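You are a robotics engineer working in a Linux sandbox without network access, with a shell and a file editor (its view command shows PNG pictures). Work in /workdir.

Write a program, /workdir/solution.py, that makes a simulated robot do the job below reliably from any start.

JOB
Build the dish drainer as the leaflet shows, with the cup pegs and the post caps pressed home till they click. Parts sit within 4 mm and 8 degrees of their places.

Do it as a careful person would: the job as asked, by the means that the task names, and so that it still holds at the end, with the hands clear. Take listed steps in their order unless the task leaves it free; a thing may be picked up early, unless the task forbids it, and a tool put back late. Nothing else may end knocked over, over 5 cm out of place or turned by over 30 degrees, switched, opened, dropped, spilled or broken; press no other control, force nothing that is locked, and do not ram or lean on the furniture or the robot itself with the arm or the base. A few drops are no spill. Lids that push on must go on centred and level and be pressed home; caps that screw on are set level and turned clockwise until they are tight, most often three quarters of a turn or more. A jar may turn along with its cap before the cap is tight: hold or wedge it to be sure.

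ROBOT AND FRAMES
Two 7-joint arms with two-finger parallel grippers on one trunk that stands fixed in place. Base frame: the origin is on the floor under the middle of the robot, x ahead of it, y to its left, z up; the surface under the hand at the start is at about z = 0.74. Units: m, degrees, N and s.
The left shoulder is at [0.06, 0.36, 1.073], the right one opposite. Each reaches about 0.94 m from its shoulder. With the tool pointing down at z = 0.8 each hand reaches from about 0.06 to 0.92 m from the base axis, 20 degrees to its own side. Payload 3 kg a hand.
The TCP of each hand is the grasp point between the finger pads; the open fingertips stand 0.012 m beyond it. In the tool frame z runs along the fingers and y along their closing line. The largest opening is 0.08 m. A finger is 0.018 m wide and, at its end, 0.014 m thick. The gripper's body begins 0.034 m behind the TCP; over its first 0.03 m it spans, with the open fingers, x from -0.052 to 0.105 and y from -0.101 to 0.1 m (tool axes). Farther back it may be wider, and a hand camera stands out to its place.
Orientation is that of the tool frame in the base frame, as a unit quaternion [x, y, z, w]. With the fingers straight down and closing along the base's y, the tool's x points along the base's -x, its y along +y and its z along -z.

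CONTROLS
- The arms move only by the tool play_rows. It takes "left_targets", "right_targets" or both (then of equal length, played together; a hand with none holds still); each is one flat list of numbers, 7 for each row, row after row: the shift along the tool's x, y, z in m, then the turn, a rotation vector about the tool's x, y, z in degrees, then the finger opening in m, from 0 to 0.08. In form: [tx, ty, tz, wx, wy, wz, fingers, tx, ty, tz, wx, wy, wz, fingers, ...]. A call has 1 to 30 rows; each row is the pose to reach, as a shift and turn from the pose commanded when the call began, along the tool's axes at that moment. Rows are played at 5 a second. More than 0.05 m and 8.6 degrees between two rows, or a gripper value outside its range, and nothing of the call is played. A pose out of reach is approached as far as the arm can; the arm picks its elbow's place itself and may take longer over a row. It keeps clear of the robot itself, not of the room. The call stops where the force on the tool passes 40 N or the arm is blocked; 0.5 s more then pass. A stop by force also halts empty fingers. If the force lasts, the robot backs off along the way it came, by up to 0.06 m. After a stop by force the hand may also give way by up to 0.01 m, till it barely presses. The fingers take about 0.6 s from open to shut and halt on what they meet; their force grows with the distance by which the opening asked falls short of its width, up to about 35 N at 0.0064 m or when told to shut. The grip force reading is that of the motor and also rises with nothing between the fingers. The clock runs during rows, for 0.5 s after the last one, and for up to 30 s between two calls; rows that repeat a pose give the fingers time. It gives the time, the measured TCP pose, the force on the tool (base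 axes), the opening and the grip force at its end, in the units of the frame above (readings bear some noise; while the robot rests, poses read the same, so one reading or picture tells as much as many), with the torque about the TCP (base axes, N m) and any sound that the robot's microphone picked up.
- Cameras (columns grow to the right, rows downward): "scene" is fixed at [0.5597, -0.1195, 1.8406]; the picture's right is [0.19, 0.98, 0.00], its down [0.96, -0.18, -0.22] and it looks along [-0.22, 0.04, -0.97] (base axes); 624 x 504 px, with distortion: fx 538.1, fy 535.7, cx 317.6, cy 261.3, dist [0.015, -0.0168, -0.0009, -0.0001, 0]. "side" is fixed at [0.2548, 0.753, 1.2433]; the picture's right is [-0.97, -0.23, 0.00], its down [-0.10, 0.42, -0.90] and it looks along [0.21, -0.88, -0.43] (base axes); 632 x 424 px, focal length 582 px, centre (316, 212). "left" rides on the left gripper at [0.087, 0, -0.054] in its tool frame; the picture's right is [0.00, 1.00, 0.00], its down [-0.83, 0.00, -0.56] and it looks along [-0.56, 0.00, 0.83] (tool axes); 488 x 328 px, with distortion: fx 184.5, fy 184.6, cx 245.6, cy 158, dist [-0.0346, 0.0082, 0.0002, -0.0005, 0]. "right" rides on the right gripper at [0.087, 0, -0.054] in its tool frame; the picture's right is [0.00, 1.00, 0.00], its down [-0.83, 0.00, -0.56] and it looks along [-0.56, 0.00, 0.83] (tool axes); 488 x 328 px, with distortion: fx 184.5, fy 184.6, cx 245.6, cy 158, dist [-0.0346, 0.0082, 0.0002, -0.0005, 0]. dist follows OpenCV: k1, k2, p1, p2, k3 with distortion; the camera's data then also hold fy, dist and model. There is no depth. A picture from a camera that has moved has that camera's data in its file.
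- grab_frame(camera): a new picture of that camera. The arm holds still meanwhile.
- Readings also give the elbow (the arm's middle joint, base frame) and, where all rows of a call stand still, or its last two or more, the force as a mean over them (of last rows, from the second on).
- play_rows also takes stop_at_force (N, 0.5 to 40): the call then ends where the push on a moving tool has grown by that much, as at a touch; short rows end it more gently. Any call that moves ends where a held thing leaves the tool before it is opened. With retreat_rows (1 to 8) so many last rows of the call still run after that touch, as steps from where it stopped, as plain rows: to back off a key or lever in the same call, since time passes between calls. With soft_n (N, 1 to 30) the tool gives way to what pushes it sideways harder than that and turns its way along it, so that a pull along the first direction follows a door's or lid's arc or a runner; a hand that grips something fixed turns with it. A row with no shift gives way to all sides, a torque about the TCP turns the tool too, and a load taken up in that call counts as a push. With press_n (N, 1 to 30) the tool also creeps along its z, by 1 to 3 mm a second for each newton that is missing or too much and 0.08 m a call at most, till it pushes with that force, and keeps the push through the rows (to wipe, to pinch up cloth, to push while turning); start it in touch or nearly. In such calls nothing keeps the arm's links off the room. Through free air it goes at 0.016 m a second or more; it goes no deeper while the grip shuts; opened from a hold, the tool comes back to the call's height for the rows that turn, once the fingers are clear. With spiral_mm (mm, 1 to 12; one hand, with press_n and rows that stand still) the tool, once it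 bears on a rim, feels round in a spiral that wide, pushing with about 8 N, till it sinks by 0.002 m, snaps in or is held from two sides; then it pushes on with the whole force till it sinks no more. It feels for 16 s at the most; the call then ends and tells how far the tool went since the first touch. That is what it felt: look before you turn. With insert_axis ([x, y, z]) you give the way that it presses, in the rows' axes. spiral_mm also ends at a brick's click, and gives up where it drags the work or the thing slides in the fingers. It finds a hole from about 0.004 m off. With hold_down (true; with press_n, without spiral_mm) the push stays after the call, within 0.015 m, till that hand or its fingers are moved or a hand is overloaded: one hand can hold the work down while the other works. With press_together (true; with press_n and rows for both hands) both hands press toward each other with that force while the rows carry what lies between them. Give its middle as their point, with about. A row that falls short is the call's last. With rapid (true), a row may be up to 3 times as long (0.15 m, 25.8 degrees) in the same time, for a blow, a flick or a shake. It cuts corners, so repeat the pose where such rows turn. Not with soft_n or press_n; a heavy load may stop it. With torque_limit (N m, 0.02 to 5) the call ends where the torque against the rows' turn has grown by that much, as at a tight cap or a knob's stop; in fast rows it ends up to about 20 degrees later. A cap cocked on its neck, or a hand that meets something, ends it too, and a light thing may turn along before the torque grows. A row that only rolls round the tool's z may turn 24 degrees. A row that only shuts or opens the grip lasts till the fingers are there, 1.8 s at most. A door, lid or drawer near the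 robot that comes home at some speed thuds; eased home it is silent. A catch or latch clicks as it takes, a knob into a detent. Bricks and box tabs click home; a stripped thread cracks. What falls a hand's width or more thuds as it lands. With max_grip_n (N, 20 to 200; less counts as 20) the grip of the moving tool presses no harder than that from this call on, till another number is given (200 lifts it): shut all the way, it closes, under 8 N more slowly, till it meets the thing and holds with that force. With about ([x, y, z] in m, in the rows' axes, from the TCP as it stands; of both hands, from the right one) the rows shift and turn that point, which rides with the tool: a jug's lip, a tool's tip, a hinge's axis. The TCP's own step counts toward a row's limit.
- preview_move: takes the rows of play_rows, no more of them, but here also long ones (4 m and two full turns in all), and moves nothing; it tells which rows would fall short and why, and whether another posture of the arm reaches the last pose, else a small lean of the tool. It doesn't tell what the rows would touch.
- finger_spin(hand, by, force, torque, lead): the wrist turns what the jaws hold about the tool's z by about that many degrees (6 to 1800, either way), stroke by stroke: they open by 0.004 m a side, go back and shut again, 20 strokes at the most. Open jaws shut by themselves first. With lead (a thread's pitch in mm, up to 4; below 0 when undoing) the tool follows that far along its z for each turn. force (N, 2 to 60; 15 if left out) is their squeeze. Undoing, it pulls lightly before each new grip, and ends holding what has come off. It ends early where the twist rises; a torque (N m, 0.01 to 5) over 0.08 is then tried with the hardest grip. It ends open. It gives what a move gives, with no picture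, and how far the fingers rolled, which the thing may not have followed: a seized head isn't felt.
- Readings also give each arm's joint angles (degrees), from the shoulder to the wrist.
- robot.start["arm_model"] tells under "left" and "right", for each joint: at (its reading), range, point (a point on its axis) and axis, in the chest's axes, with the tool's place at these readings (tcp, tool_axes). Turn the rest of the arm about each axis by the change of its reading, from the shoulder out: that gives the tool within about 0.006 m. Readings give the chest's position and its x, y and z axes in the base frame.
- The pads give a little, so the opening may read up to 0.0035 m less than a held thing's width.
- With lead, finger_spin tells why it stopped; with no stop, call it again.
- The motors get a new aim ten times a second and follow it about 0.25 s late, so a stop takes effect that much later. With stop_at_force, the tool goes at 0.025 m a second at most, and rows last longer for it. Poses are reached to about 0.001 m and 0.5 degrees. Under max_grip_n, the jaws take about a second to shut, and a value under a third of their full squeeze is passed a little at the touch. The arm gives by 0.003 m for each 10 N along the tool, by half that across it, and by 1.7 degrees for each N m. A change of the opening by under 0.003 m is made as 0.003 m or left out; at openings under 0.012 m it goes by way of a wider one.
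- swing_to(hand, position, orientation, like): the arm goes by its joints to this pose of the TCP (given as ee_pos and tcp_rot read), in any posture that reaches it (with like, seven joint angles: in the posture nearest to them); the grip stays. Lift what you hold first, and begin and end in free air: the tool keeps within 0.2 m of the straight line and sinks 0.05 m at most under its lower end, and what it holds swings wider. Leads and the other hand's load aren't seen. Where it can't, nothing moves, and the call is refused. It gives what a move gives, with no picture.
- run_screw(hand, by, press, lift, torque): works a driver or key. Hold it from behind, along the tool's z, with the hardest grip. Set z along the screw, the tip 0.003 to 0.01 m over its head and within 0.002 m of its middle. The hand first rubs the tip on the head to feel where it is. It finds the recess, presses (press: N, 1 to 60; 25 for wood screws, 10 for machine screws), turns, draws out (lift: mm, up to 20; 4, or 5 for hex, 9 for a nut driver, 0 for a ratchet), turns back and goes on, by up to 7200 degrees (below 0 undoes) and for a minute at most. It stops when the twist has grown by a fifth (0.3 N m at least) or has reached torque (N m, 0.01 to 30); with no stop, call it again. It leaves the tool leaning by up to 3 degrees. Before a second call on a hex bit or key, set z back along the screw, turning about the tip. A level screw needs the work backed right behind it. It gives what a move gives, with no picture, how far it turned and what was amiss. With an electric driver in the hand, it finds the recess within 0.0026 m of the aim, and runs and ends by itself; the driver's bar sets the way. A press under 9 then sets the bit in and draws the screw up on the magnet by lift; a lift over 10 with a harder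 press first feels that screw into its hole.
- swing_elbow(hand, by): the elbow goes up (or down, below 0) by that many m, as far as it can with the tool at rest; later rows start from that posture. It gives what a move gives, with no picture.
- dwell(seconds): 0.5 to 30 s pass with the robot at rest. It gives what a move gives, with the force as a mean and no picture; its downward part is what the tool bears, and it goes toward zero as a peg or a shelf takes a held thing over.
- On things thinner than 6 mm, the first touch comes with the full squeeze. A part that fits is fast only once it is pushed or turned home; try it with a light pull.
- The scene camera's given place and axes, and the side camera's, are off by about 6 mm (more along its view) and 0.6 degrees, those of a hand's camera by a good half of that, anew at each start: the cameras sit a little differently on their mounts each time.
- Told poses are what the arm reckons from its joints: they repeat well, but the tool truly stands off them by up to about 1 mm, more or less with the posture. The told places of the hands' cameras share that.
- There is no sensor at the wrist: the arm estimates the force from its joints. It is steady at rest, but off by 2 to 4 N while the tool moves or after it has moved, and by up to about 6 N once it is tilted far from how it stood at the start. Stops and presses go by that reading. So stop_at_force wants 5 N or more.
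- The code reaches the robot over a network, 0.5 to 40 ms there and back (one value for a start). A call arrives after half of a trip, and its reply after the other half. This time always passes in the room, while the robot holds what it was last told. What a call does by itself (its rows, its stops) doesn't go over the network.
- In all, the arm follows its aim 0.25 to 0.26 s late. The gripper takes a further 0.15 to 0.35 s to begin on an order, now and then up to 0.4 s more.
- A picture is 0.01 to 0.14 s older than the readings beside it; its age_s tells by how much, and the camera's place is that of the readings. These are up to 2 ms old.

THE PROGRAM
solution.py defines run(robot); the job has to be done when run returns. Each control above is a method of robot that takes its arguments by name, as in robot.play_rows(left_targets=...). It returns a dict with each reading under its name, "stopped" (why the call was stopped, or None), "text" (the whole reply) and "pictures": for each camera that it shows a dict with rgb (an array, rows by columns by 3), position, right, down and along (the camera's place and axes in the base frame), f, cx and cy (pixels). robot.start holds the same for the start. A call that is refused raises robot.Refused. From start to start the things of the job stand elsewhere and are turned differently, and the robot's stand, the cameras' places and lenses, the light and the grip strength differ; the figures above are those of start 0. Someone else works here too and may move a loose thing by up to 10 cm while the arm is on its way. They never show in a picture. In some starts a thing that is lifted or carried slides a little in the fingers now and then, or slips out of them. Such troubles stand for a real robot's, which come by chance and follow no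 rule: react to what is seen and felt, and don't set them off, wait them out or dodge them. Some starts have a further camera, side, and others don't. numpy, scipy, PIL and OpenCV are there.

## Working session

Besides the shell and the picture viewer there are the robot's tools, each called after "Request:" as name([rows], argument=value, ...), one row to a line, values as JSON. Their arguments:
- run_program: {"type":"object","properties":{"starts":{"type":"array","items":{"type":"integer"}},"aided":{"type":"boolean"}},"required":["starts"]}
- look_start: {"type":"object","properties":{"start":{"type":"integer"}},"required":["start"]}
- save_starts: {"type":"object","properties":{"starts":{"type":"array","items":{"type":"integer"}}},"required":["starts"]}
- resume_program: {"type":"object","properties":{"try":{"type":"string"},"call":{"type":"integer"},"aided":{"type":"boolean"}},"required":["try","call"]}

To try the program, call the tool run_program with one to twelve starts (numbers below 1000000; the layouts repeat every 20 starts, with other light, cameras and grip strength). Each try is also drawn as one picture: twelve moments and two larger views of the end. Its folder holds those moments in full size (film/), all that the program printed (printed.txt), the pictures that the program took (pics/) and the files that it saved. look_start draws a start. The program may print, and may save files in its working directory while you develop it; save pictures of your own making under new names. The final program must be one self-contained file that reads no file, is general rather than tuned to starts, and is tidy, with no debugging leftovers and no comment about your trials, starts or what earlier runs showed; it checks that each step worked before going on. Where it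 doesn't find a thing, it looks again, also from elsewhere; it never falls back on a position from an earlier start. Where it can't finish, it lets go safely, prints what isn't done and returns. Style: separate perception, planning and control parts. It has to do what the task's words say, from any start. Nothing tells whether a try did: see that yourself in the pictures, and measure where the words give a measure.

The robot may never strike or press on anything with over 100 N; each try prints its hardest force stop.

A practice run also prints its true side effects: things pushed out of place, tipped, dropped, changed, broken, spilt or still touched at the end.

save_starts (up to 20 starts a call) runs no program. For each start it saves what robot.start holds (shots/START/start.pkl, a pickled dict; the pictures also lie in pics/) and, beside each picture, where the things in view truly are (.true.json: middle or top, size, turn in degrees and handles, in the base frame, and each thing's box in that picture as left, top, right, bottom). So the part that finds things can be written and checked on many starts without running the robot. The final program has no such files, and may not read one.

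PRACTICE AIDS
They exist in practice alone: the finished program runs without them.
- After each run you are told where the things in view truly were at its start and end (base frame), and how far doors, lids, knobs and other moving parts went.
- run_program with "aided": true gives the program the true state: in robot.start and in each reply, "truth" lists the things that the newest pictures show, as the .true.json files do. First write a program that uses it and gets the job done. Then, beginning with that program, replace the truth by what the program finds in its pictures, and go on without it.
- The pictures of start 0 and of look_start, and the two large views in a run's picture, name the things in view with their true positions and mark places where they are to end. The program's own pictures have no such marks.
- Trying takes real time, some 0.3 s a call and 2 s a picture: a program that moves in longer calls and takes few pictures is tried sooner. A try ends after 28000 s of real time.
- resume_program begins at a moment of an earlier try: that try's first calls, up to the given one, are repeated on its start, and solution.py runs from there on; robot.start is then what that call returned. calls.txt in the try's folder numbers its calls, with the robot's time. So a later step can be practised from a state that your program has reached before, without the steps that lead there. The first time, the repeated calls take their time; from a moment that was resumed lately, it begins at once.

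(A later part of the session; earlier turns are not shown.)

View /workdir/pics/a.png

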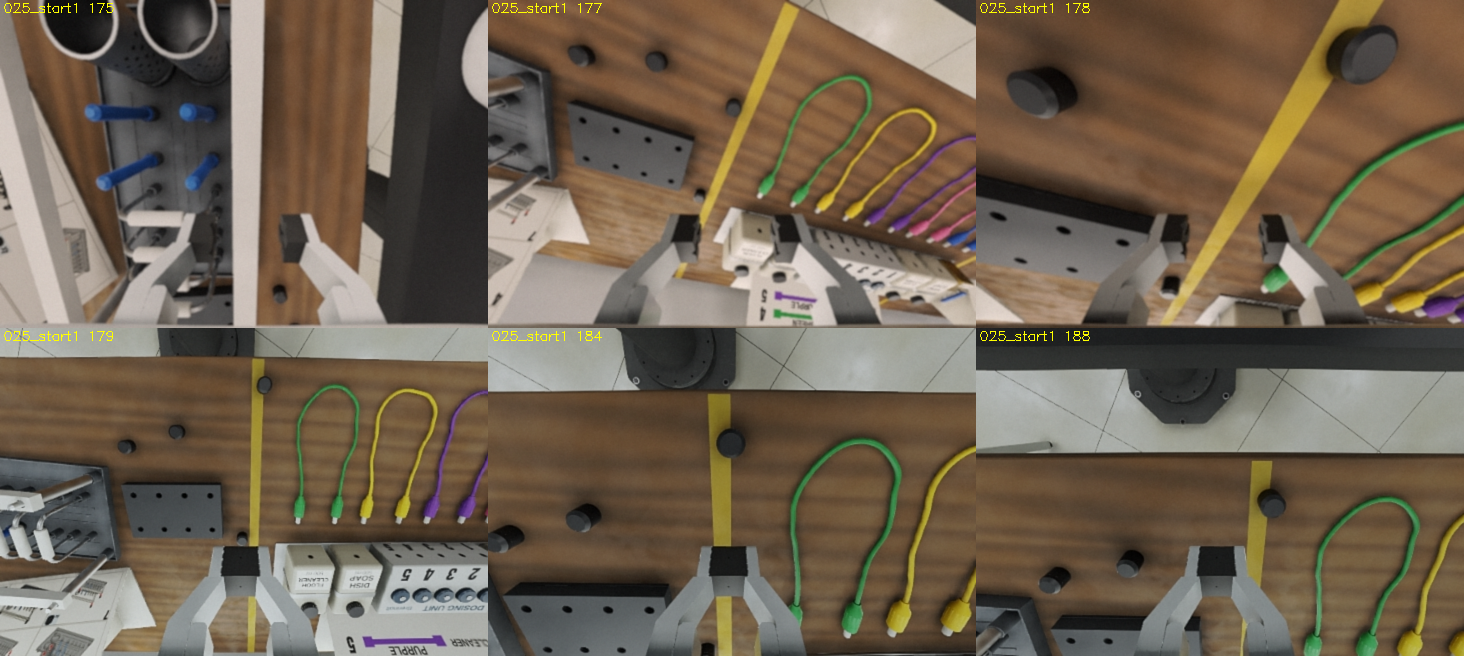

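```bash
cd /workdir/dev; wc -l p*.py; cat p0_head.py p1*.py
```

```text
    96 p0_head.py
   345 p1_models.py
   393 p2_perception.py
   275 p3_world.py
   504 p4_plan.py
   168 p5_control.py
   552 p6_job.py
    47 p7_debug.py
  2380 total
"""Build the dish drainer: hoops, pegs, pots, posts, rails and caps, in the leaflet's order.

Perception fits models of the parts to the edges in the hand cameras' pictures.
Planning chooses the arm and a grasp that clears everything around it.
Control moves the arms, with guarded contacts. The job ties the three together.
Units are metres and degrees; a pose is a 4 x 4 matrix.
"""
import copy
import itertools
from collections import namedtuple

import cv2
import numpy as np
from scipy.spatial import cKDTree
from scipy.spatial.transform import Rotation

# ---------------------------------------------------------------------------
# Geometry
# ---------------------------------------------------------------------------

MM = 0.001


def pose(x=0.0, y=0.0, z=0.0, yaw=0.0, pitch=0.0, roll=0.0):
    result = np.eye(4)
    result[:3, :3] = Rotation.from_euler("ZYX", [yaw, pitch, roll], degrees=True).as_matrix()
    result[:3, 3] = x, y, z
    return result


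def twist(vector):
    """The pose given by a shift and a rotation vector."""
    result = np.eye(4)
    result[:3, :3] = Rotation.from_rotvec(vector[3:], degrees=True).as_matrix()
    result[:3, 3] = vector[:3]
    return result


def difference(start, end):
    """The shift and rotation vector from start to end, in the axes of start."""
    step = inverse(start) @ end
    return np.r_[step[:3, 3], Rotation.from_matrix(step[:3, :3]).as_rotvec(degrees=True)]


def inverse(frame):
    return np.linalg.inv(frame)


def carry(frame, points):
    return np.asarray(points) @ frame[:3, :3].T + frame[:3, 3]


def shifted(frame, x=0.0, y=0.0, z=0.0):
    return pose(x, y, z) @ frame


def at_height(frame, z):
    return shifted(frame, z=z - frame[2, 3])


def heading(frame):
    return np.degrees(np.arctan2(frame[1, 0], frame[0, 0]))


def tilt(frame):
    return np.degrees(np.arccos(np.clip(frame[2, 2], -1, 1)))


def upright(frame):
    return pose(*frame[:3, 3], heading(frame))


def about(height, change):
    return pose(z=height) @ change @ pose(z=-height)


def wrap(angle, period=360.0):
    return (angle + period / 2) % period - period / 2


def apart(one, other):
    """The level distance between two poses."""
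    return np.linalg.norm(one[:2, 3] - other[:2, 3])


def unit(vectors):
    return vectors / np.maximum(np.linalg.norm(vectors, axis=-1, keepdims=True), 1e-12)


def spaced(low, high, step):
    return np.linspace(low, high, max(2, int(np.ceil((high - low) / step)) + 1))


def lattice(*lines):
    return np.array(list(itertools.product(*lines)))


# ---------------------------------------------------------------------------
# Models of the things, in mm, each with its origin under its middle
# ---------------------------------------------------------------------------

# What tells an edge's inner side from its outer one: weights on red, green and blue.
LIGHT, DARK, BLUE, GREY, BLACK, WHITE, ANY = range(7)
CUES = np.array([[1, 1, 1], [-1, -1, -1], [-2, 0, 2], [-3, 0, 4.5], [-3, 0, 1.2], [0, 0, 3], [0, 0, 0]]) / 3

Edges = namedtuple("Edges", "points along inward cue")
Contour = namedtuple("Contour", "solid cue lowest highest step", defaults=(-1, 1000, 2))
Wire = namedtuple("Wire", "line radius glossy")


def joined(groups):
    return Edges(*(np.concatenate(column) for column in zip(*groups)))


def chosen(edges, mask):
    return Edges(*(column[mask] for column in edges))


def circle(radius, z, x=0.0, y=0.0, count=None):
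    angles = np.linspace(0, 2 * np.pi, count or max(32, int(radius * 2)), endpoint=False)
    return np.c_[x + radius * np.cos(angles), y + radius * np.sin(angles), 0 * angles + z] * MM


def round_edge(radius, z, cue, x=0.0, y=0.0):
    points = circle(radius, z, x, y)
    inward = unit(points.mean(0) - points)
    return Edges(points, np.cross(inward, [0, 0, 1]), inward, np.full(len(points), cue))


def polygon_edge(corners, cue, step):
    """Evenly spaced edge points round a closed convex polygon."""
    sides = np.roll(corners, -1, 0) - corners
    lengths = np.linalg.norm(sides, axis=1)
    ends = np.cumsum(lengths)
    places = np.arange(step / 2, ends[-1], step)
    side = np.searchsorted(ends, places)
    along = unit(sides[side])
    points = corners[side] + along * (places - ends[side] + lengths[side])[:, None]
    inward = corners.mean(0) - points
    inward -= along * (inward * along).sum(1, keepdims=True)
    return Edges(points, along, unit(inward), np.full(len(points), cue))


def square_edge(length_x, length_y, z, cue):
    corners = np.array([[i * length_x / 2, j * length_y / 2, z]
                        for i, j in ((1, 1), (-1, 1), (-1, -1), (1, -1))])
    return polygon_edge(corners * MM, cue, 5 * MM)


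def turned(*profile, x=0.0, y=0.0):
    """Surface points of a convex body of revolution, from (radius, height) pairs."""
    rings = []
    for (r0, z0), (r1, z1) in zip(profile, profile[1:]):
        for z in spaced(z0, z1, 6):
            rings.append(circle(np.interp(z, [z0, z1], [r0, r1]), z, x, y, 32))
    return np.concatenate(rings)


def block(length_x, length_y, height):
    """Points on the top of a box and round its foot."""
    top = [[x, y, height] for x in spaced(-length_x / 2, length_x / 2, 6)
           for y in spaced(-length_y / 2, length_y / 2, 6)]
    return np.r_[np.array(top) * MM, square_edge(length_x, length_y, 0, ANY).points]


def highest(points):
    """The highest of these points over each small patch of ground."""
    points = points[np.argsort(-points[:, 2])]
    return points[np.unique(np.round(points[:, :2] / (2 * MM)), axis=0, return_index=True)[1]]


def silhouette(solid, eye):
    """The points of a convex solid that make its outline as seen from the eye, in order."""
    rays = solid - eye
    ahead = unit(rays.mean(0))
    across = np.linalg.svd(ahead[None])[2][1:]
    flat = rays @ across.T / np.maximum(rays @ ahead, MM)[:, None]
    return solid[cv2.convexHull(flat.astype(np.float32), returnPoints=False).ravel()]


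def wire_edges(wire, eye):
    """The two flanks of a bent wire; of a glossy one, only the middle shows where it lies across the view."""
    along = unit(np.gradient(wire.line, axis=0))
    across = np.cross(along, unit(wire.line - eye))
    shines = (np.linalg.norm(across, axis=1) > 0.8) & wire.glossy
    radius = wire.radius * np.where(shines, 0.75, 1)[:, None]
    return joined([Edges(wire.line + side * radius, along, -side, np.where(shines, WHITE, ANY))
                   for side in (unit(across), -unit(across))])


def within(outline, eye, points):
    sides = (points - eye) @ np.cross(outline - eye, np.roll(outline, -1, 0) - eye).T
    return (sides > 0).all(1) | (sides < 0).all(1)


class Shape:
    """Convex solids, for clearance and occlusion, and the edges that a camera sees of them.

    Layers run from the top down, and a contour hides what lies behind it in later layers.
    A flat layer shows from above, or from below if it lies on the underside.
    The mark is a flat outline, as seen from above, by which the thing is searched for.
    """

    def __init__(self, name, solids, layers, mark=None, symmetry=0):
        self.name, self.solids, self.layers, self.mark, self.symmetry = name, solids, layers, mark, symmetry
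        self.points = np.concatenate(solids)
        self.tops = highest(self.points)
        self.box = np.array([[self.points.min(0), self.points.max(0)]])
        self.height, self.floor = self.tops[:, 2].max(), -1.0

    def sunk(self, depth):
        """The same shape, with its feet hidden in their holes."""
        shape = copy.copy(self)
        shape.floor = depth
        return shape

    def edges(self, eye):
        groups, screens = [], []
        for layer in self.layers:
            edges, own = layer, []
            if isinstance(layer, Contour):
                own = [silhouette(layer.solid, eye)]
                edges = polygon_edge(own[0], layer.cue, layer.step * MM)
                heights = edges.points[:, 2] / MM
                edges = chosen(edges, (heights >= layer.lowest) & (heights <= layer.highest))
            elif isinstance(layer, Wire):
                edges = wire_edges(layer, eye)
            elif not np.ptp(layer.points[:, 2]) and (eye[2] - layer.points[0, 2]) * (layer.points[0, 2] - MM) < 0:
                continue
            for screen in screens:
                edges = chosen(edges, ~within(screen, eye, edges.points))
            groups.append(chosen(edges, edges.points[:, 2] > self.floor))
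            screens += own
        return joined(groups)


def places(xs, ys, z):
    return [pose(x * MM, y * MM, z * MM) for y in ys for x in xs]


def base_shape():
    sockets = ([(x, y, 28.2, 7.3, 5.2) for x in (-42, 42) for y in (38, 72, 106, 140)]
               + [(x, y, 25.4, 9.7, 7.1) for x in (-38, 38) for y in (-62, -4)]
               + [(x, y, 30.0, 9.9, 7.0) for x in (-82, 82) for y in (-165, 165)]
               + [(x, -126, 20.5, 32.2, 27.6) for x in (-34, 34)])
    lines = [square_edge(200, 364, 16, GREY), square_edge(196, 360, 16, DARK)]
    for x, y, z, outer, inner in sockets:
        lines += [round_edge(outer, z, LIGHT, x, y), round_edge(inner, z, DARK, x, y)]
    solids = [np.r_[block(196, 360, 10), lines[0].points, lines[1].points]]
    solids += [turned((outer, 10), (outer, z), x=x, y=y) for x, y, z, outer, _ in sockets]
    return Shape("base", solids, lines, mark=lines[0], symmetry=360)


def hoop_wires(heights, angles, glossy):
    """A hoop's two legs, with points at these heights and at these angles along their bends."""
    line = [(42, 0, z) for z in heights] + [(24 + 18 * np.cos(a), 0, 69.5 + 18 * np.sin(a)) for a in np.radians(angles)]
    return [Wire(np.array(line) * (side, MM, MM), 3 * MM, glossy) for side in (-MM, MM)]


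def hoop_shape():
    sleeve = carry(pose(z=87.5 * MM, pitch=90), turned((4.9, -25.3), (6.5, -23.7), (6.5, 23.7), (4.9, 25.3)))
    legs = [turned((2.2, 0), (3, 1), (3, 70), x=x) for x in (-42, 42)]
    bends = [np.r_[circle(3, 70, 42 * side), circle(3, 84, 36 * side), circle(3, 90, 27 * side)]
             for side in (-1, 1)]
    layers = [Contour(sleeve, LIGHT, step=1.5)] + hoop_wires(spaced(2, 66, 4), spaced(0, 75, 15), True)
    return Shape("plate hoop", [sleeve] + legs + bends, layers, symmetry=180)


def peg_shape():
    stem, collar = turned((6.5, 18), (6.5, 92.4), (3.6, 96)), turned((8.7, 16.5), (8.7, 17.6))
    foot = turned((3, 0), (4, 1.5), (4, 16))
    return Shape("cup peg", [stem, collar, foot],
                 [Contour(stem, BLUE, 26), Contour(collar, BLUE), Contour(foot, BLUE, -1, 14)])


def post_shape():
    shaft, pin = turned((7.9, 19), (7.9, 104)), turned((3.6, 104), (3.6, 128), (2.2, 130))
    foot = turned((3, 0), (4, 1.5), (4, 19))
    layers = [Contour(pin, ANY, 112, step=1), round_edge(7.9, 104, LIGHT), Contour(shaft, ANY, 0, 98, 3),
              Contour(foot, ANY, -1, 14)]
    return Shape("corner post", [shaft, pin, foot], layers)


def pot_shape():
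    wall = turned((27, 0), (27, 100))
    rim = [round_edge(26.9, 100, LIGHT), round_edge(24, 100, DARK)]
    return Shape("cutlery pot", [wall], rim + [Contour(wall, ANY, -1, 90, 4)], mark=joined(rim))


def rail_shape():
    bar = block(19, 354, 14)
    holes = [round_edge(4.8, z, DARK, y=y) for y in (-165, 165) for z in (0, 14)]
    return Shape("side rail", [bar], holes + [Contour(bar, LIGHT, step=5)],
                 mark=square_edge(19, 354, 14, LIGHT), symmetry=180)


def cap_shape():
    body = turned((11.5, 0), (11.5, 15.5), (8.7, 18))
    layers = [round_edge(5.3, 0, DARK), Contour(body, BLACK, step=1.5)]
    return Shape("post cap", [body], layers, mark=round_edge(12.5, 10, BLACK))


def rack_shape():
    plate = block(110, 176, 18)
    return Shape("rack", [plate], [Contour(plate, GREY, step=2)], square_edge(110, 176, 18, GREY), 180)


def leaflet_shape():
    """The card that is propped up behind the base, with its origin in the middle of its lower edge."""
    lean = pose(pitch=-62)
    face = carry(lean, lattice(spaced(0, 0.307, 0.008), spaced(-0.212, 0.212, 0.008), [0]))
    outline = polygon_edge(carry(lean, lattice((0, 0.307), (-0.212, 0.212), [0])[[0, 1, 3, 2]]), WHITE, 0.006)
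    foot = chosen(outline, outline.points[:, 2] < MM)
    return Shape("leaflet", [face], [outline], foot._replace(inward=0 * foot.inward + (1, 0, 0)), 360)


def stocked_rack(*kinds):
    """A rack with its parts in it, to be recognised as a whole."""
    layers = []
    for kind in kinds:
        for place, layer in itertools.product(IN_RACK[kind], kind.layers):
            if isinstance(layer, Wire):
                layers.append(layer._replace(line=carry(place, layer.line[4::2])))
            elif isinstance(layer, Contour) and layer.highest > 18:
                layers.append(layer._replace(solid=carry(place, layer.solid), lowest=max(layer.lowest, 18), step=4))
    return Shape("stocked rack", RACK.solids, layers + RACK.layers, RACK.mark, 360)


BASE, RACK, LEAFLET = base_shape(), rack_shape(), leaflet_shape()
HOOP, PEG, POT, POST, RAIL, CAP = (hoop_shape(), peg_shape(), pot_shape(), post_shape(),
                                   rail_shape(), cap_shape())

# Where the parts stand in their racks, and where the leaflet wants them on the base.
RACK_ROW = (-69, -23, 23, 69)
IN_RACK = {HOOP: places([0], RACK_ROW, 4), PEG: places([-35], RACK_ROW, 4),
           POST: places([35], RACK_ROW, 4)}
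ON_BASE = {HOOP: places([0], (140, 106, 72, 38), 10), PEG: places((38, -38), (-4, -62), 10.7),
           POT: places((34, -34), [-126], 10), POST: places((82, -82), (-165, 165), 11),
           RAIL: places((82, -82), [0], 115), CAP: places((82, -82), (-165, 165), 129)}

# How a part is held and fitted.
#   height, width, yaw: the TCP's height over its foot, its width there, and the tool's yaw on it
#   swing, slide: how far the hand's camera can follow it, should it swing or slide down between the pads
#   entry: how deep it goes into or over its seat
#   margin: how high the hand may end with the part yet seated; None where only a click tells
Handling = namedtuple("Handling", "height width yaw swing slide entry margin")
HANDLING = {HOOP: Handling(0.084, 0.013, 0, 15, 0, 0.018, 0.013),
            PEG: Handling(0.079, 0.013, 0, 0, 0, 0.015, None),
            POT: Handling(0.083, 0.054, 0, 0, 0.024, 0.011, 0.005),
            POST: Handling(0.101, 0.016, 0, 0, 0, 0.019, 0.014),
            RAIL: Handling(0.0145, 0.019, 90, 6, 0.01, 0.026, 0.005),
            CAP: Handling(0.0145, 0.023, 0, 0, 0, 0.012, None)}


def restyled(shape, *layers):
    """The same part with other edges."""
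    return Shape(shape.name, shape.solids, layers, symmetry=shape.symmetry)


def pot_ends():
    arcs = []
    for z, way in ((0, 1), (100, -1)):
        ring = round_edge(27, z, WHITE)
        arcs.append(chosen(ring._replace(inward=0 * ring.inward + (0, 0, way)), ring.points[:, 0] < -0.012))
    return joined(arcs)


# A hoop from close by, and metal parts as they mirror the light when they lie with their -x side up.
HELD_HOOP = restyled(HOOP, Contour(HOOP.solids[0], LIGHT, step=30),
                     *hoop_wires((2, 14, 26, 36, 45, 53, 60, 65), spaced(0, 60, 4), False))
SLEEVE = restyled(HOOP, Contour(HOOP.solids[0], WHITE, step=1.5))
LYING_POST = restyled(POST, Contour(POST.solids[0], WHITE, step=3), Contour(POST.solids[1], WHITE, 106, step=1),
                      Contour(POST.solids[2], WHITE, -1, 17, 1))
LYING_POT = restyled(POT, pot_ends(), Contour(turned((25.5, 0), (25.5, 100)), WHITE, 4, 96, 5))

# How a fallen part is sought: by a level outline (the mark) of a stretch of its body (the core).
#   spine: that stretch's middle on the part, with x along it
#   turns, tilts, slide, spins, rise: how the spine may differ from the mark that was found
Sign = namedtuple("Sign", "model mark core spine turns tilts slide spins rise",
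                  defaults=([0], [0], 0.002, [0], 0.0025))
EITHER_WAY, SLANTS = (-4, 0, 4, 176, 180, 184), spaced(-56, 56, 7)
SIGNS = {
    HOOP: [Sign(HOOP, square_edge(48, 13, 0, WHITE), SLEEVE, pose(z=0.0875), (-5, 0, 5), SLANTS, 0.012,
                range(0, 360, 4))],
    PEG: [Sign(PEG, square_edge(70, 13, 0, BLUE), PEG, pose(z=0.056, pitch=-90), EITHER_WAY, SLANTS, 0.02)],
    POST: [Sign(LYING_POST, square_edge(84, 15, 0, WHITE), LYING_POST, pose(z=0.062, pitch=-90), EITHER_WAY,
                SLANTS, 0.03)],
    POT: [Sign(LYING_POT, square_edge(100, 46, 0, WHITE), LYING_POT, pose(-0.015, 0, 0.05, pitch=-90),
               (-8, -4, 0, 4, 8), SLANTS, 0.006, [0], 0.015),
          Sign(POT, round_edge(27, 0, WHITE), POT, pose(z=0.1)),
          Sign(POT, round_edge(27, 0, WHITE), POT, pose(roll=180))],
    RAIL: [Sign(RAIL, square_edge(354, 17, 0, WHITE), RAIL, pose(z=0.007, yaw=90), (-1.5, 0, 1.5), SLANTS / 3, 0.03,
                range(-75, 91, 15))],
    CAP: [Sign(CAP, round_edge(12, 0, BLACK), CAP, pose(z=0.009, pitch=-90), range(0, 360, 20),
               (-90, -20, 0, 20, 90), 0.007, [0], 0.005)]}

# Where a fallen part can be gripped: a frame with x along the handle. A flat handle is gripped along
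# its y only. A grip on a spare handle leaves room for the other hand to take the part over.
Handle = namedtuple("Handle", "frame width spare flat", defaults=(False, False))


def rod(heights, width, x=0):
    return [Handle(pose(x * MM, 0, z * MM, pitch=-90), width * MM, 12 < z <= 42) for z in heights]


HANDLES = {HOOP: rod((14, 28, 42, 56), 6, -42) + rod((14, 28, 42, 56), 6, 42) + [Handle(pose(z=0.0875), 0.013)],
           PEG: rod([6], 8) + rod((30, 38, 55, 72, 91), 13),
           POST: rod([9], 8) + rod((29, 42, 60, 78, 95), 16) + rod([120], 7.2),
           POT: rod((14, 28, 40, 55, 70, 85), 54),
           RAIL: [Handle(pose(0, y * MM, 7 * MM, 90, 0, roll), width * MM, abs(y) > 120, True)
                  for y in (-125, -60, 0, 60, 125) for roll, width in ((0, 19), (90, 14))],
           CAP: rod([9], 23)}
ORDER = (HOOP, PEG, POT, POST, RAIL, CAP)
TABLE = 0.74

# The tool pointing down, and its camera's nominal place on it.
DOWN = pose(pitch=180)
CAMERA = pose(0.0866, 0, -0.0538, pitch=-34.23) @ pose(yaw=90)


# The hand as boxes (lowest and highest corner) in the tool frame: body, bracket, camera and wrist.
HAND = np.array([[(-34, -103, -130), (34, 103, -34)], [(-52, -40, -130), (0, 40, -34)],
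                 [(0, -26, -110), (106, 26, -34)], [(-60, -60, -300), (60, 60, -110)]]) * MM


def finger_boxes(opening):
    half = opening / 2 / MM
    boxes = []
    for width, inner, outer, low, high in ((9, 0, 14.5, -7, 12), (9, 1, 17, -11, -7), (9, 2, 20, -16, -11),
                                           (11, 7, 23, -21, -16), (11, 7, 26, -34, -21)):
        boxes += [[(-width, half + inner, low), (width, half + outer, high)],
                  [(-width, -half - outer, low), (width, -half - inner, high)]]
    return np.array(boxes) * MM


def hand_shape(opening, step):
    boxes = np.r_[HAND, finger_boxes(opening)]
    return Shape("hand", [lattice(*(spaced(*ends, step) for ends in box.T)) for box in boxes], [])


HAND_POINTS = hand_shape(0.04, 0.025).points
```

```bash
cd /workdir/dev; cat p2*.py
```

```text
# ---------------------------------------------------------------------------
# Perception
# ---------------------------------------------------------------------------

Fit = namedtuple("Fit", "pose support count")

# How far a thing may be off a guess: its shift in m and its turn in degrees.
FLAT = np.array([0.02, 0.02, 1e-5, 1e-3, 1e-3, 10.0])
ROUND = np.array([0.02, 0.02, 1e-5, 1e-3, 1e-3, 1e-3])
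LOOSE = np.array([0.02, 0.02, 0.006, 0.7, 0.7, 5.0])
SEATED = np.array([0.001, 0.001, 0.0005, 2.0, 2.0, 1.0])
GAMMA = 2.2
TABLE_AREA = (0.14, 0.96, -0.82, 0.58)
CELL = 0.01
LYING_HEIGHTS, PERCHED_HEIGHTS = spaced(0.005, 0.04, 0.004), spaced(0.047, 0.14, 0.008)


class View:
    """A picture with its camera. Its own fingers, at this opening, and the links of the arms hide some of it."""

    def __init__(self, picture, mount=np.eye(4), opening=None, links=()):
        axes = np.column_stack([picture["right"], picture["down"], picture["along"]])
        self.told = np.eye(4)
        self.told[:3, :3] = Rotation.from_matrix(axes).as_matrix()
        self.told[:3, 3] = picture["position"]
        self.rgb = picture["rgb"].astype(np.float32)
        self.light = (self.rgb / 255) ** GAMMA
        self.size = np.array(self.rgb.shape[1::-1])
        self.focal = np.array([picture["f"], picture.get("fy", picture["f"])])
        self.centre = np.array([picture["cx"], picture["cy"]])
        self.distortion = picture.get("dist", np.zeros(5))
        self.opening, self.links = opening, links
        self.remount(mount)

    def remount(self, mount):
        self.frame = self.told @ mount
        self.eye = self.frame[:3, 3]
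        self.free = np.zeros(self.rgb.shape[:2], np.uint8)
        self.free[4:-4, 4:-4] = 1
        for link in self.links:
            self.paint(self.free, link, 0)
        if self.opening is not None:
            palm = np.array([[-0.02, -0.1, -0.04], [0.019, 0.1, -0.034]])
            for box in [*finger_boxes(self.opening), palm]:
                self.paint(self.free, carry(self.tool, list(itertools.product(*box.T))), 0)

    @property
    def tool(self):
        return self.told @ inverse(CAMERA)

    def project(self, points, frame=None):
        frame = self.frame if frame is None else frame
        local = (points - frame[:3, 3]) @ frame[:3, :3]
        flat = np.clip(local[..., :2] / np.maximum(local[..., 2:], 1e-4), -3, 3)
        x, y = flat[..., 0], flat[..., 1]
        k1, k2, p1, p2, k3 = self.distortion
        r2 = np.minimum(x * x + y * y, 4)
        gain = 1 + r2 * (k1 + r2 * (k2 + r2 * k3))
        bent = np.stack([x * gain + 2 * p1 * x * y + p2 * (r2 + 2 * x * x),
                         y * gain + p1 * (r2 + 2 * y * y) + 2 * p2 * x * y], -1)
        return bent * self.focal + self.centre

    def depth(self, points):
        return (points - self.eye) @ self.frame[:3, 2]

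    def merit(self, points):
        """How well it shows the ground at these points: pixels to a mm, less for a slanting look."""
        rays = self.eye - points
        distance = np.linalg.norm(rays, axis=-1)
        return self.focal[0] * MM / distance * (rays[..., 2] / distance) ** 3

    def paint(self, image, solid, value):
        """Fill the outline of a convex solid, with a small margin."""
        solid = solid[self.depth(solid) > 0.005]
        if len(solid):
            hull = cv2.convexHull(np.round(self.project(solid)).astype(np.int32))
            cv2.fillConvexPoly(image, hull, value)
            cv2.polylines(image, [hull], True, value, 3)

    def cover(self, solids):
        """For each pixel, the depth of the nearest of these solids."""
        nearest = np.where(self.free, np.inf, -np.inf).astype(np.float32)
        for solid in solids:
            layer = np.full(nearest.shape, np.inf, np.float32)
            self.paint(layer, solid, float(self.depth(solid).min()))
            np.minimum(nearest, layer, out=nearest)
        return nearest

    def sees(self, points, cover):
        pixels = np.clip(np.round(self.project(points)), 0, self.size - 1).astype(int)
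        depth = self.depth(points)
        return (depth > 0.02) & (cover[pixels[:, 1], pixels[:, 0]] > depth - 0.01)

    def sample(self, pixels, image=None):
        image = self.rgb if image is None else image
        return cv2.remap(image, pixels.astype(np.float32), None, cv2.INTER_CUBIC)

    def visible_edges(self, shape, place, cover):
        """The model's edge points in view, with their pixels and inward normals in the picture."""
        edges = shape.edges(carry(inverse(place), self.eye))
        edges = chosen(edges, self.sees(carry(place, edges.points), cover))
        pixels = self.project(carry(place, edges.points))
        along = self.project(carry(place, edges.points + edges.along * 1e-4)) - pixels
        inward = self.project(carry(place, edges.points + edges.inward * 1e-4)) - pixels
        normals = unit(along[:, ::-1] * [1, -1])
        return edges, pixels, normals * np.where((normals * inward).sum(1, keepdims=True) < 0, -1, 1)


def contrast(inner, outer, cue):
    """How strongly the colours on the two sides speak for an edge of this kind."""
    step = inner - outer
    signed = np.einsum("n...c,nc->n...", step, CUES[cue])
    unsigned = np.sqrt((step ** 2).mean(-1))
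    is_any = (cue == ANY).reshape(-1, *[1] * (signed.ndim - 1))
    return np.where(is_any, unsigned, signed)


def trace(view, pixels, normals, cue, reach):
    """Along each normal: the offset of the best edge in pixels, and whether it is a clear one."""
    steps = np.arange(-reach - 1, reach + 1.01, 0.25)
    light = view.sample(pixels[:, None] + steps[:, None] * normals[:, None], view.light)
    level = np.maximum(light.mean((1, 2)), 1e-4)
    response = contrast(light[:, 6:], light[:, :-6], cue) / (GAMMA * level[:, None])
    steps = steps[3:-3]
    peaks = np.zeros(response.shape, bool)
    peaks[:, 1:-1] = (response[:, 1:-1] >= response[:, :-2]) & (response[:, 1:-1] > response[:, 2:])
    ranked = np.where(peaks, response * np.exp(-0.5 * (steps / reach) ** 2), -np.inf)
    best, rows = np.clip(ranked.argmax(1), 1, len(steps) - 2), np.arange(len(pixels))
    before, peak, after = (response[rows, best + k] for k in (-1, 0, 1))
    offsets = steps[best] + 0.125 * (before - after) / np.minimum(before - 2 * peak + after, -1e-9)
    clear = peaks[rows, best] & (peak > 0.03 + 0.01 / level ** (1 / GAMMA))
    return np.where(clear, offsets, 0.0), clear


def adjust(residuals, values, spread):
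    """One robust Gauss-Newton step on pixel residuals, with a prior that draws the values to zero."""
    now = residuals(values)
    slopes = np.stack([residuals(values + step) - now for step in np.diag(spread) * 1e-3], 1) * 1e3
    change = np.zeros(len(values))
    for scale in (2.0, 1.0, 0.5, 0.4, 0.4):
        weights = 4 / (1 + ((now + slopes @ change) / scale) ** 2)
        normal = slopes.T @ (slopes * weights[:, None]) + np.eye(len(values))
        change = -np.linalg.solve(normal, slopes.T @ (weights * now) + values / spread)
    return values + change * spread


def match(view, shape, place, cover, reach):
    """Model points, their normals, the edge pixels found for them, and the count of points tried."""
    edges, pixels, normals = view.visible_edges(shape, place, cover)
    if not len(pixels):
        return edges.points, normals, pixels, 0
    offsets, clear = trace(view, pixels, normals, edges.cue, reach)
    found = pixels + offsets[:, None] * normals
    return edges.points[clear], normals[clear], found[clear], len(pixels)


def freed(shape):
    """The spread for a standing thing whose height is measured too."""
    return (FLAT if shape.symmetry else ROUND) + (0, 0, 0.001, 0, 0, 0)


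def nudges(turns=(0,), heights=(0,)):
    return [pose(z=height, yaw=turn) for turn in turns for height in heights]


def leanings(shape):
    """The ways in which a part may lean in its holes."""
    return [pose(roll=lean) for lean in ((0, -2.5, 2.5, -5, 5) if shape is HOOP else (0,))]


def scan(views, covers, shape, guesses, shifts=np.zeros((1, 3))):
    """The guess, and its shift along its own axes, that puts the most contrast on the model's edges."""
    best_score, best = -np.inf, guesses[0]
    for place in guesses:
        total, count = np.zeros(len(shifts)), 10
        for view, cover in zip(views, covers):
            edges, _, normals = view.visible_edges(shape, place, cover)
            if len(normals):
                keep = slice(None, None, 1 + len(normals) * len(views) // 200)
                edges, normals = chosen(edges, keep), normals[keep, None]
                pixels = view.project(carry(place, edges.points[:, None] + shifts))
                inner, outer = view.sample(pixels + 0.8 * normals), view.sample(pixels - 0.8 * normals)
                strength = contrast(inner, outer, edges.cue) / (20 + (inner + outer).mean(-1) / 2)
                total, count = total + np.tanh(3 * strength).sum(0), count + len(normals)
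        if total.max() / count > best_score:
            best_score, best = total.max() / count, place @ pose(*shifts[total.argmax()])
    return best


def fit(views, shape, guess, spread=None, solids=(), radius=0.0, variants=None, pivot=0.0):
    """Refine a pose on the pictures' edges. Support is the share of visible edge that agrees.

    The search takes in level shifts up to the radius and the given variants of the guess.
    The thing turns about the point that lies at the pivot's height.
    """
    if not views:
        return Fit(guess, 0.0, 0)
    if spread is None:
        spread = FLAT if shape.symmetry else ROUND
    solids = [solid for solid in solids if solid[:, 2].max() > guess[2, 3] + 0.02]
    covers = [view.cover(solids) for view in views]
    if radius or variants:
        pixel = np.linalg.norm(guess[:3, 3] - views[0].eye) / views[0].focal[0]
        line = np.unique(spaced(-radius, radius, np.clip(0.7 * pixel, 0.0006, 0.002)))
        shifts = lattice(line, line, [0])
        shifts = shifts[np.linalg.norm(shifts, axis=1) <= radius]
        guess = scan(views[:1], covers, shape, [guess @ variant for variant in variants or nudges()], shifts)

    def place(trial):
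        return guess @ about(pivot, twist(trial))

    def residuals(trial):
        return np.concatenate([((view.project(carry(place(trial), points)) - found) * normals).sum(1)
                               for view, (points, normals, found, _) in zip(views, matches)])

    values = np.zeros(6)
    for reach in (2.5, 1.5, 1.25, 1.25):
        matches = [match(view, shape, place(values), cover, reach) for view, cover in zip(views, covers)]
        values = adjust(residuals, values, spread)
    tried = sum(entry[3] for entry in matches)
    return Fit(place(values), (np.abs(residuals(values)) < 0.8).sum() / max(tried, 1), tried)


def fit_held(view, shape, held, least=-0.003, most=0.0):
    """A held part's pose in the tool frame, if it has swung between the pads or slid down this far."""
    handling = HANDLING[shape]
    swings = sorted(np.unique(spaced(-handling.swing, handling.swing, 1.2)), key=abs)
    slides = spaced(least, most, 0.0015) if most else [0]
    variants = [about(handling.height, pose(z=-slide, roll=swing)) for slide in slides for swing in swings]
    spread = np.array([1e-4, 3e-4, 0.002 if most else 1e-4, 1.2 if handling.swing else 0.01, 0.01, 0.01])
    # A hoop's leg is faint beside what lies behind it, so each of its swings is fitted by itself.
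    model, groups = (HELD_HOOP, [[variant] for variant in variants]) if shape is HOOP else (shape, [variants])
    found = max((fit([view], model, view.tool @ held, spread, variants=group, pivot=handling.height)
                 for group in groups), key=lambda each: each.support)
    return found._replace(pose=inverse(view.tool) @ found.pose)


def table_grid(step, z, area=TABLE_AREA):
    x0, x1, y0, y1 = area
    return np.stack(np.broadcast_arrays(np.arange(x0, x1, step)[:, None], np.arange(y0, y1, step), z), -1)


def slope_map(views, masks, grid, cue):
    """Which way, and how clearly, the cue rises at the points of a level grid."""
    slopes, weights = 0, 1e-5
    for view, mask in zip(views, masks):
        pixels = view.project(grid)
        valid = cv2.erode(view.sample(pixels, mask), np.ones((3, 3))) * (view.depth(grid) > 0.02)
        weight = valid * view.merit(grid) ** 2
        colours = cv2.GaussianBlur(view.sample(pixels), (0, 0), 0.6)
        slope = np.stack(np.gradient(colours @ CUES[cue]))
        slopes = slopes + slope * weight / (np.linalg.norm(slope, axis=0) + 2 + 0.04 * colours.mean(-1))
        weights = weights + weight
    return (slopes / weights).astype(np.float32)


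def spot(views, mark, heights, most, area=TABLE_AREA, solids=()):
    """Level poses at which a mark shows, the clearest first; what the solids hide is left out."""
    radii = np.linalg.norm(mark.points[:, :2], axis=1)
    step = 0.004 if radii.max() > 0.1 else 0.002
    half, signs = int(radii.max() / step) + 2, np.where(mark.cue == mark.cue[0], 1, -1)[:, None]
    kernels = {}
    for turn in np.arange(-90, 90, max(2, 0.15 / radii.max())) if np.ptp(radii) > 0.005 else [0]:
        cells = np.round(carry(pose(yaw=turn), mark.points)[:, :2] / step).astype(int) + half
        kernels[turn] = np.zeros((2 * half + 1, 2 * half + 1, 2), np.float32)
        np.add.at(kernels[turn], tuple(cells.T), (carry(pose(yaw=turn), mark.inward) * signs)[:, :2] / len(cells))
    masks = [(view.cover(solids) == np.inf).astype(np.uint8) for view in views]
    ground = table_grid(step, TABLE, area)
    best, levels_and_turns = np.full(ground.shape[:2], -np.inf), np.zeros((*ground.shape[:2], 2))
    for height in heights:
        slopes = slope_map(views, masks, ground + (0, 0, height), mark.cue[0])
        for turn, kernel in kernels.items():
            score = sum(cv2.filter2D(slopes[k], -1, kernel[..., k], borderType=cv2.BORDER_CONSTANT) for k in (0, 1))
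            levels_and_turns[score > best] = TABLE + height, turn
            np.maximum(best, score, out=best)
    rows, columns = np.nonzero((best > 0.15) & (best >= cv2.dilate(best, np.ones((9, 9)))))
    order = np.argsort(-best[rows, columns])[:most]
    if _LAST.get('v'): print(np.round(best[rows, columns][order], 2))  # DEBUG
    return [pose(*ground[i, j, :2], *levels_and_turns[i, j]) for i, j in zip(rows[order], columns[order])]


def spot_standing(views, shape, most):
    """Rough poses of a thing that stands on the table."""
    return [at_height(place, TABLE) for place in spot(views, shape.mark, [shape.mark.points[0, 2]], most)]


def fit_fallen(views, model, guess, solids):
    """Refine the pose of a part that may lie in any way."""
    spread = np.array([0.003, 0.003, 0.003, 4, 4, 4 if model.symmetry else 1e-3])
    return fit(views, model, guess, spread, solids, pivot=model.height / 2)


def holes_near_foot(views, covers, place):
    """Whether a lying pot has been taken the wrong way round: its band of holes is nearer to the rim."""
    lead = 0
    for view, cover in zip(views, covers):
        for x, y, _ in circle(27, 0, count=72)[26:47]:
            lines = carry(place, [[(x, y, z) for z in spaced(low, low + 0.016, MM)] for low in (0.008, 0.076)])
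            if view.sees(lines.reshape(-1, 3), cover).all():
                foot, rim = np.log(view.sample(view.project(lines)).mean(-1) + 10).std(1)
                lead += np.tanh(20 * (foot - rim))
    return lead > 0


def follow_sign(views, sign, mark, solids):
    """Fit a fallen part, starting from the pose at which its mark showed."""
    covers, spine = [view.cover(solids) for view in views], mark
    fine = np.array([-2.5, 0, 2.5]) * np.ptp(sign.tilts) / 112
    for model, angles, slide, rise in ((sign.core, (sign.turns, sign.tilts, [0]), sign.slide, sign.rise),
                                       (sign.core, (fine / 2, fine, [0]), 0.003, 0.0025),
                                       (sign.model, ([0], [0], sign.spins), 0.001, 0.0025)):
        guesses = [spine @ pose(0, 0, 0, *turn) @ inverse(sign.spine) for turn in lattice(*angles)]
        shifts = lattice(spaced(-slide, slide, 0.002), (-0.5, 0, 0.5), spaced(-rise, rise, 0.0025)) * (1, rise, 1)
        spine = scan(views, covers, model, guesses, shifts @ sign.spine[:3, :3].T) @ sign.spine
    found = fit_fallen(views, sign.model, spine @ inverse(sign.spine), solids)
    if sign.model is LYING_POT and holes_near_foot(views, covers, found.pose):
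        return found._replace(pose=found.pose @ about(POT.height / 2, pose(roll=180)))
    return found


def find_base(view, support=0.55):
    guesses = [guess @ pose(yaw=turn) for guess in spot_standing([view], BASE, 2) for turn in (0, 180)]
    variants = nudges((-1.5, 0, 1.5), (-0.008, 0, 0.008))
    fits = [fit([view], BASE, guess, LOOSE, (), 0.012, variants) for guess in guesses]
    best = max(fits, key=lambda found: found.support * found.count, default=None)
    return best.pose if best and best.support > support else None


def calibrate(views, base):
    """The camera's true seat on its hand and the base's pose, from several views; None if they disagree."""
    spread = np.r_[[0.004] * 3, [0.5] * 3, 0.02, 0.02, 0.003, 1e-3, 1e-3, 10, [0.0003] * 3 * len(views)]
    values = np.zeros(len(spread))
    for radius, variants in ((0.014, nudges((-1, 0, 1), spaced(-0.012, 0.012, 0.006))), (0.004, nudges())):
        place = base @ twist(values[6:12])
        singles = [fit([view], BASE, place, LOOSE, (), radius, variants) for view in views]
        bar = max(0.4, 0.75 * max(single.support for single in singles))
        matches = [(view, *match(view, BASE, single.pose, view.cover(()), 1.25)[:3])
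                   for view, single in zip(views, singles) if single.support > bar]
        if len(matches) < 3:
            return None

        def residuals(trial):
            mount, place = twist(trial[:6]), base @ twist(trial[6:12])
            return np.concatenate([
                ((view.project(carry(place, points) + slack, view.told @ mount) - found) * normals).sum(1)
                for (view, points, normals, found), slack in zip(matches, trial[12:].reshape(-1, 3))])

        for _ in range(4):
            values = adjust(residuals, values, spread)
        for view in views:
            view.remount(twist(values[:6]))
    if np.abs(values[12:]).max() > 0.0015:
        return None
    return twist(values[:6]), base @ twist(values[6:12])


def wood_mask(view, base):
    """Which pixels show the table's wood: its hue is learnt round the base, and grey on the base."""
    logs = np.log(cv2.GaussianBlur(view.rgb, (0, 0), 1.0) + 6)
    hue = logs[..., 0] - logs[..., 2]
    cover, learnt = view.cover(()), []
    for ring in (square_edge(270, 420, 0, ANY), square_edge(140, 300, 8, ANY)):
        points = carry(base, ring.points)
        points = points[view.sees(points, cover)]
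        if len(points) < 20:
            return None
        learnt.append(view.sample(view.project(points)[None], hue))
    wood, grey = np.percentile(learnt[0], 70), np.median(learnt[1])
    return cv2.medianBlur((hue > grey + 0.6 * (wood - grey)).astype(np.uint8), 3) * view.free


def map_table(views, base):
    """The table's outline, and how high something may stand on each cell of its grid.

    Space is empty wherever some camera sees wood through it.
    """
    masks = [(view, mask) for view in views if (mask := wood_mask(view, base)) is not None]
    heights = np.zeros(table_grid(CELL, 0).shape[:2])
    standing = np.ones(heights.shape, bool)
    for height in np.arange(0, 0.3, CELL):
        grid = table_grid(CELL, TABLE + height)
        empty = np.any([(view.sample(view.project(grid), mask) > 0) & (view.depth(grid) > 0.02)
                        for view, mask in masks], 0)
        if height == 0:
            _, labels, sizes, _ = cv2.connectedComponentsWithStats(empty.astype(np.uint8), connectivity=4)
            top = labels == 1 + sizes[1:, cv2.CC_STAT_AREA].argmax()
            hull = cv2.convexHull(np.argwhere(top)[:, ::-1].astype(np.int32))
            inside = cv2.fillConvexPoly(np.zeros(heights.shape, np.uint8), hull, 1)
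            standing &= cv2.erode(inside, np.ones((5, 5))) > 0
        standing &= ~empty
        heights[standing] = height + CELL
    return inside > 0, heights
```

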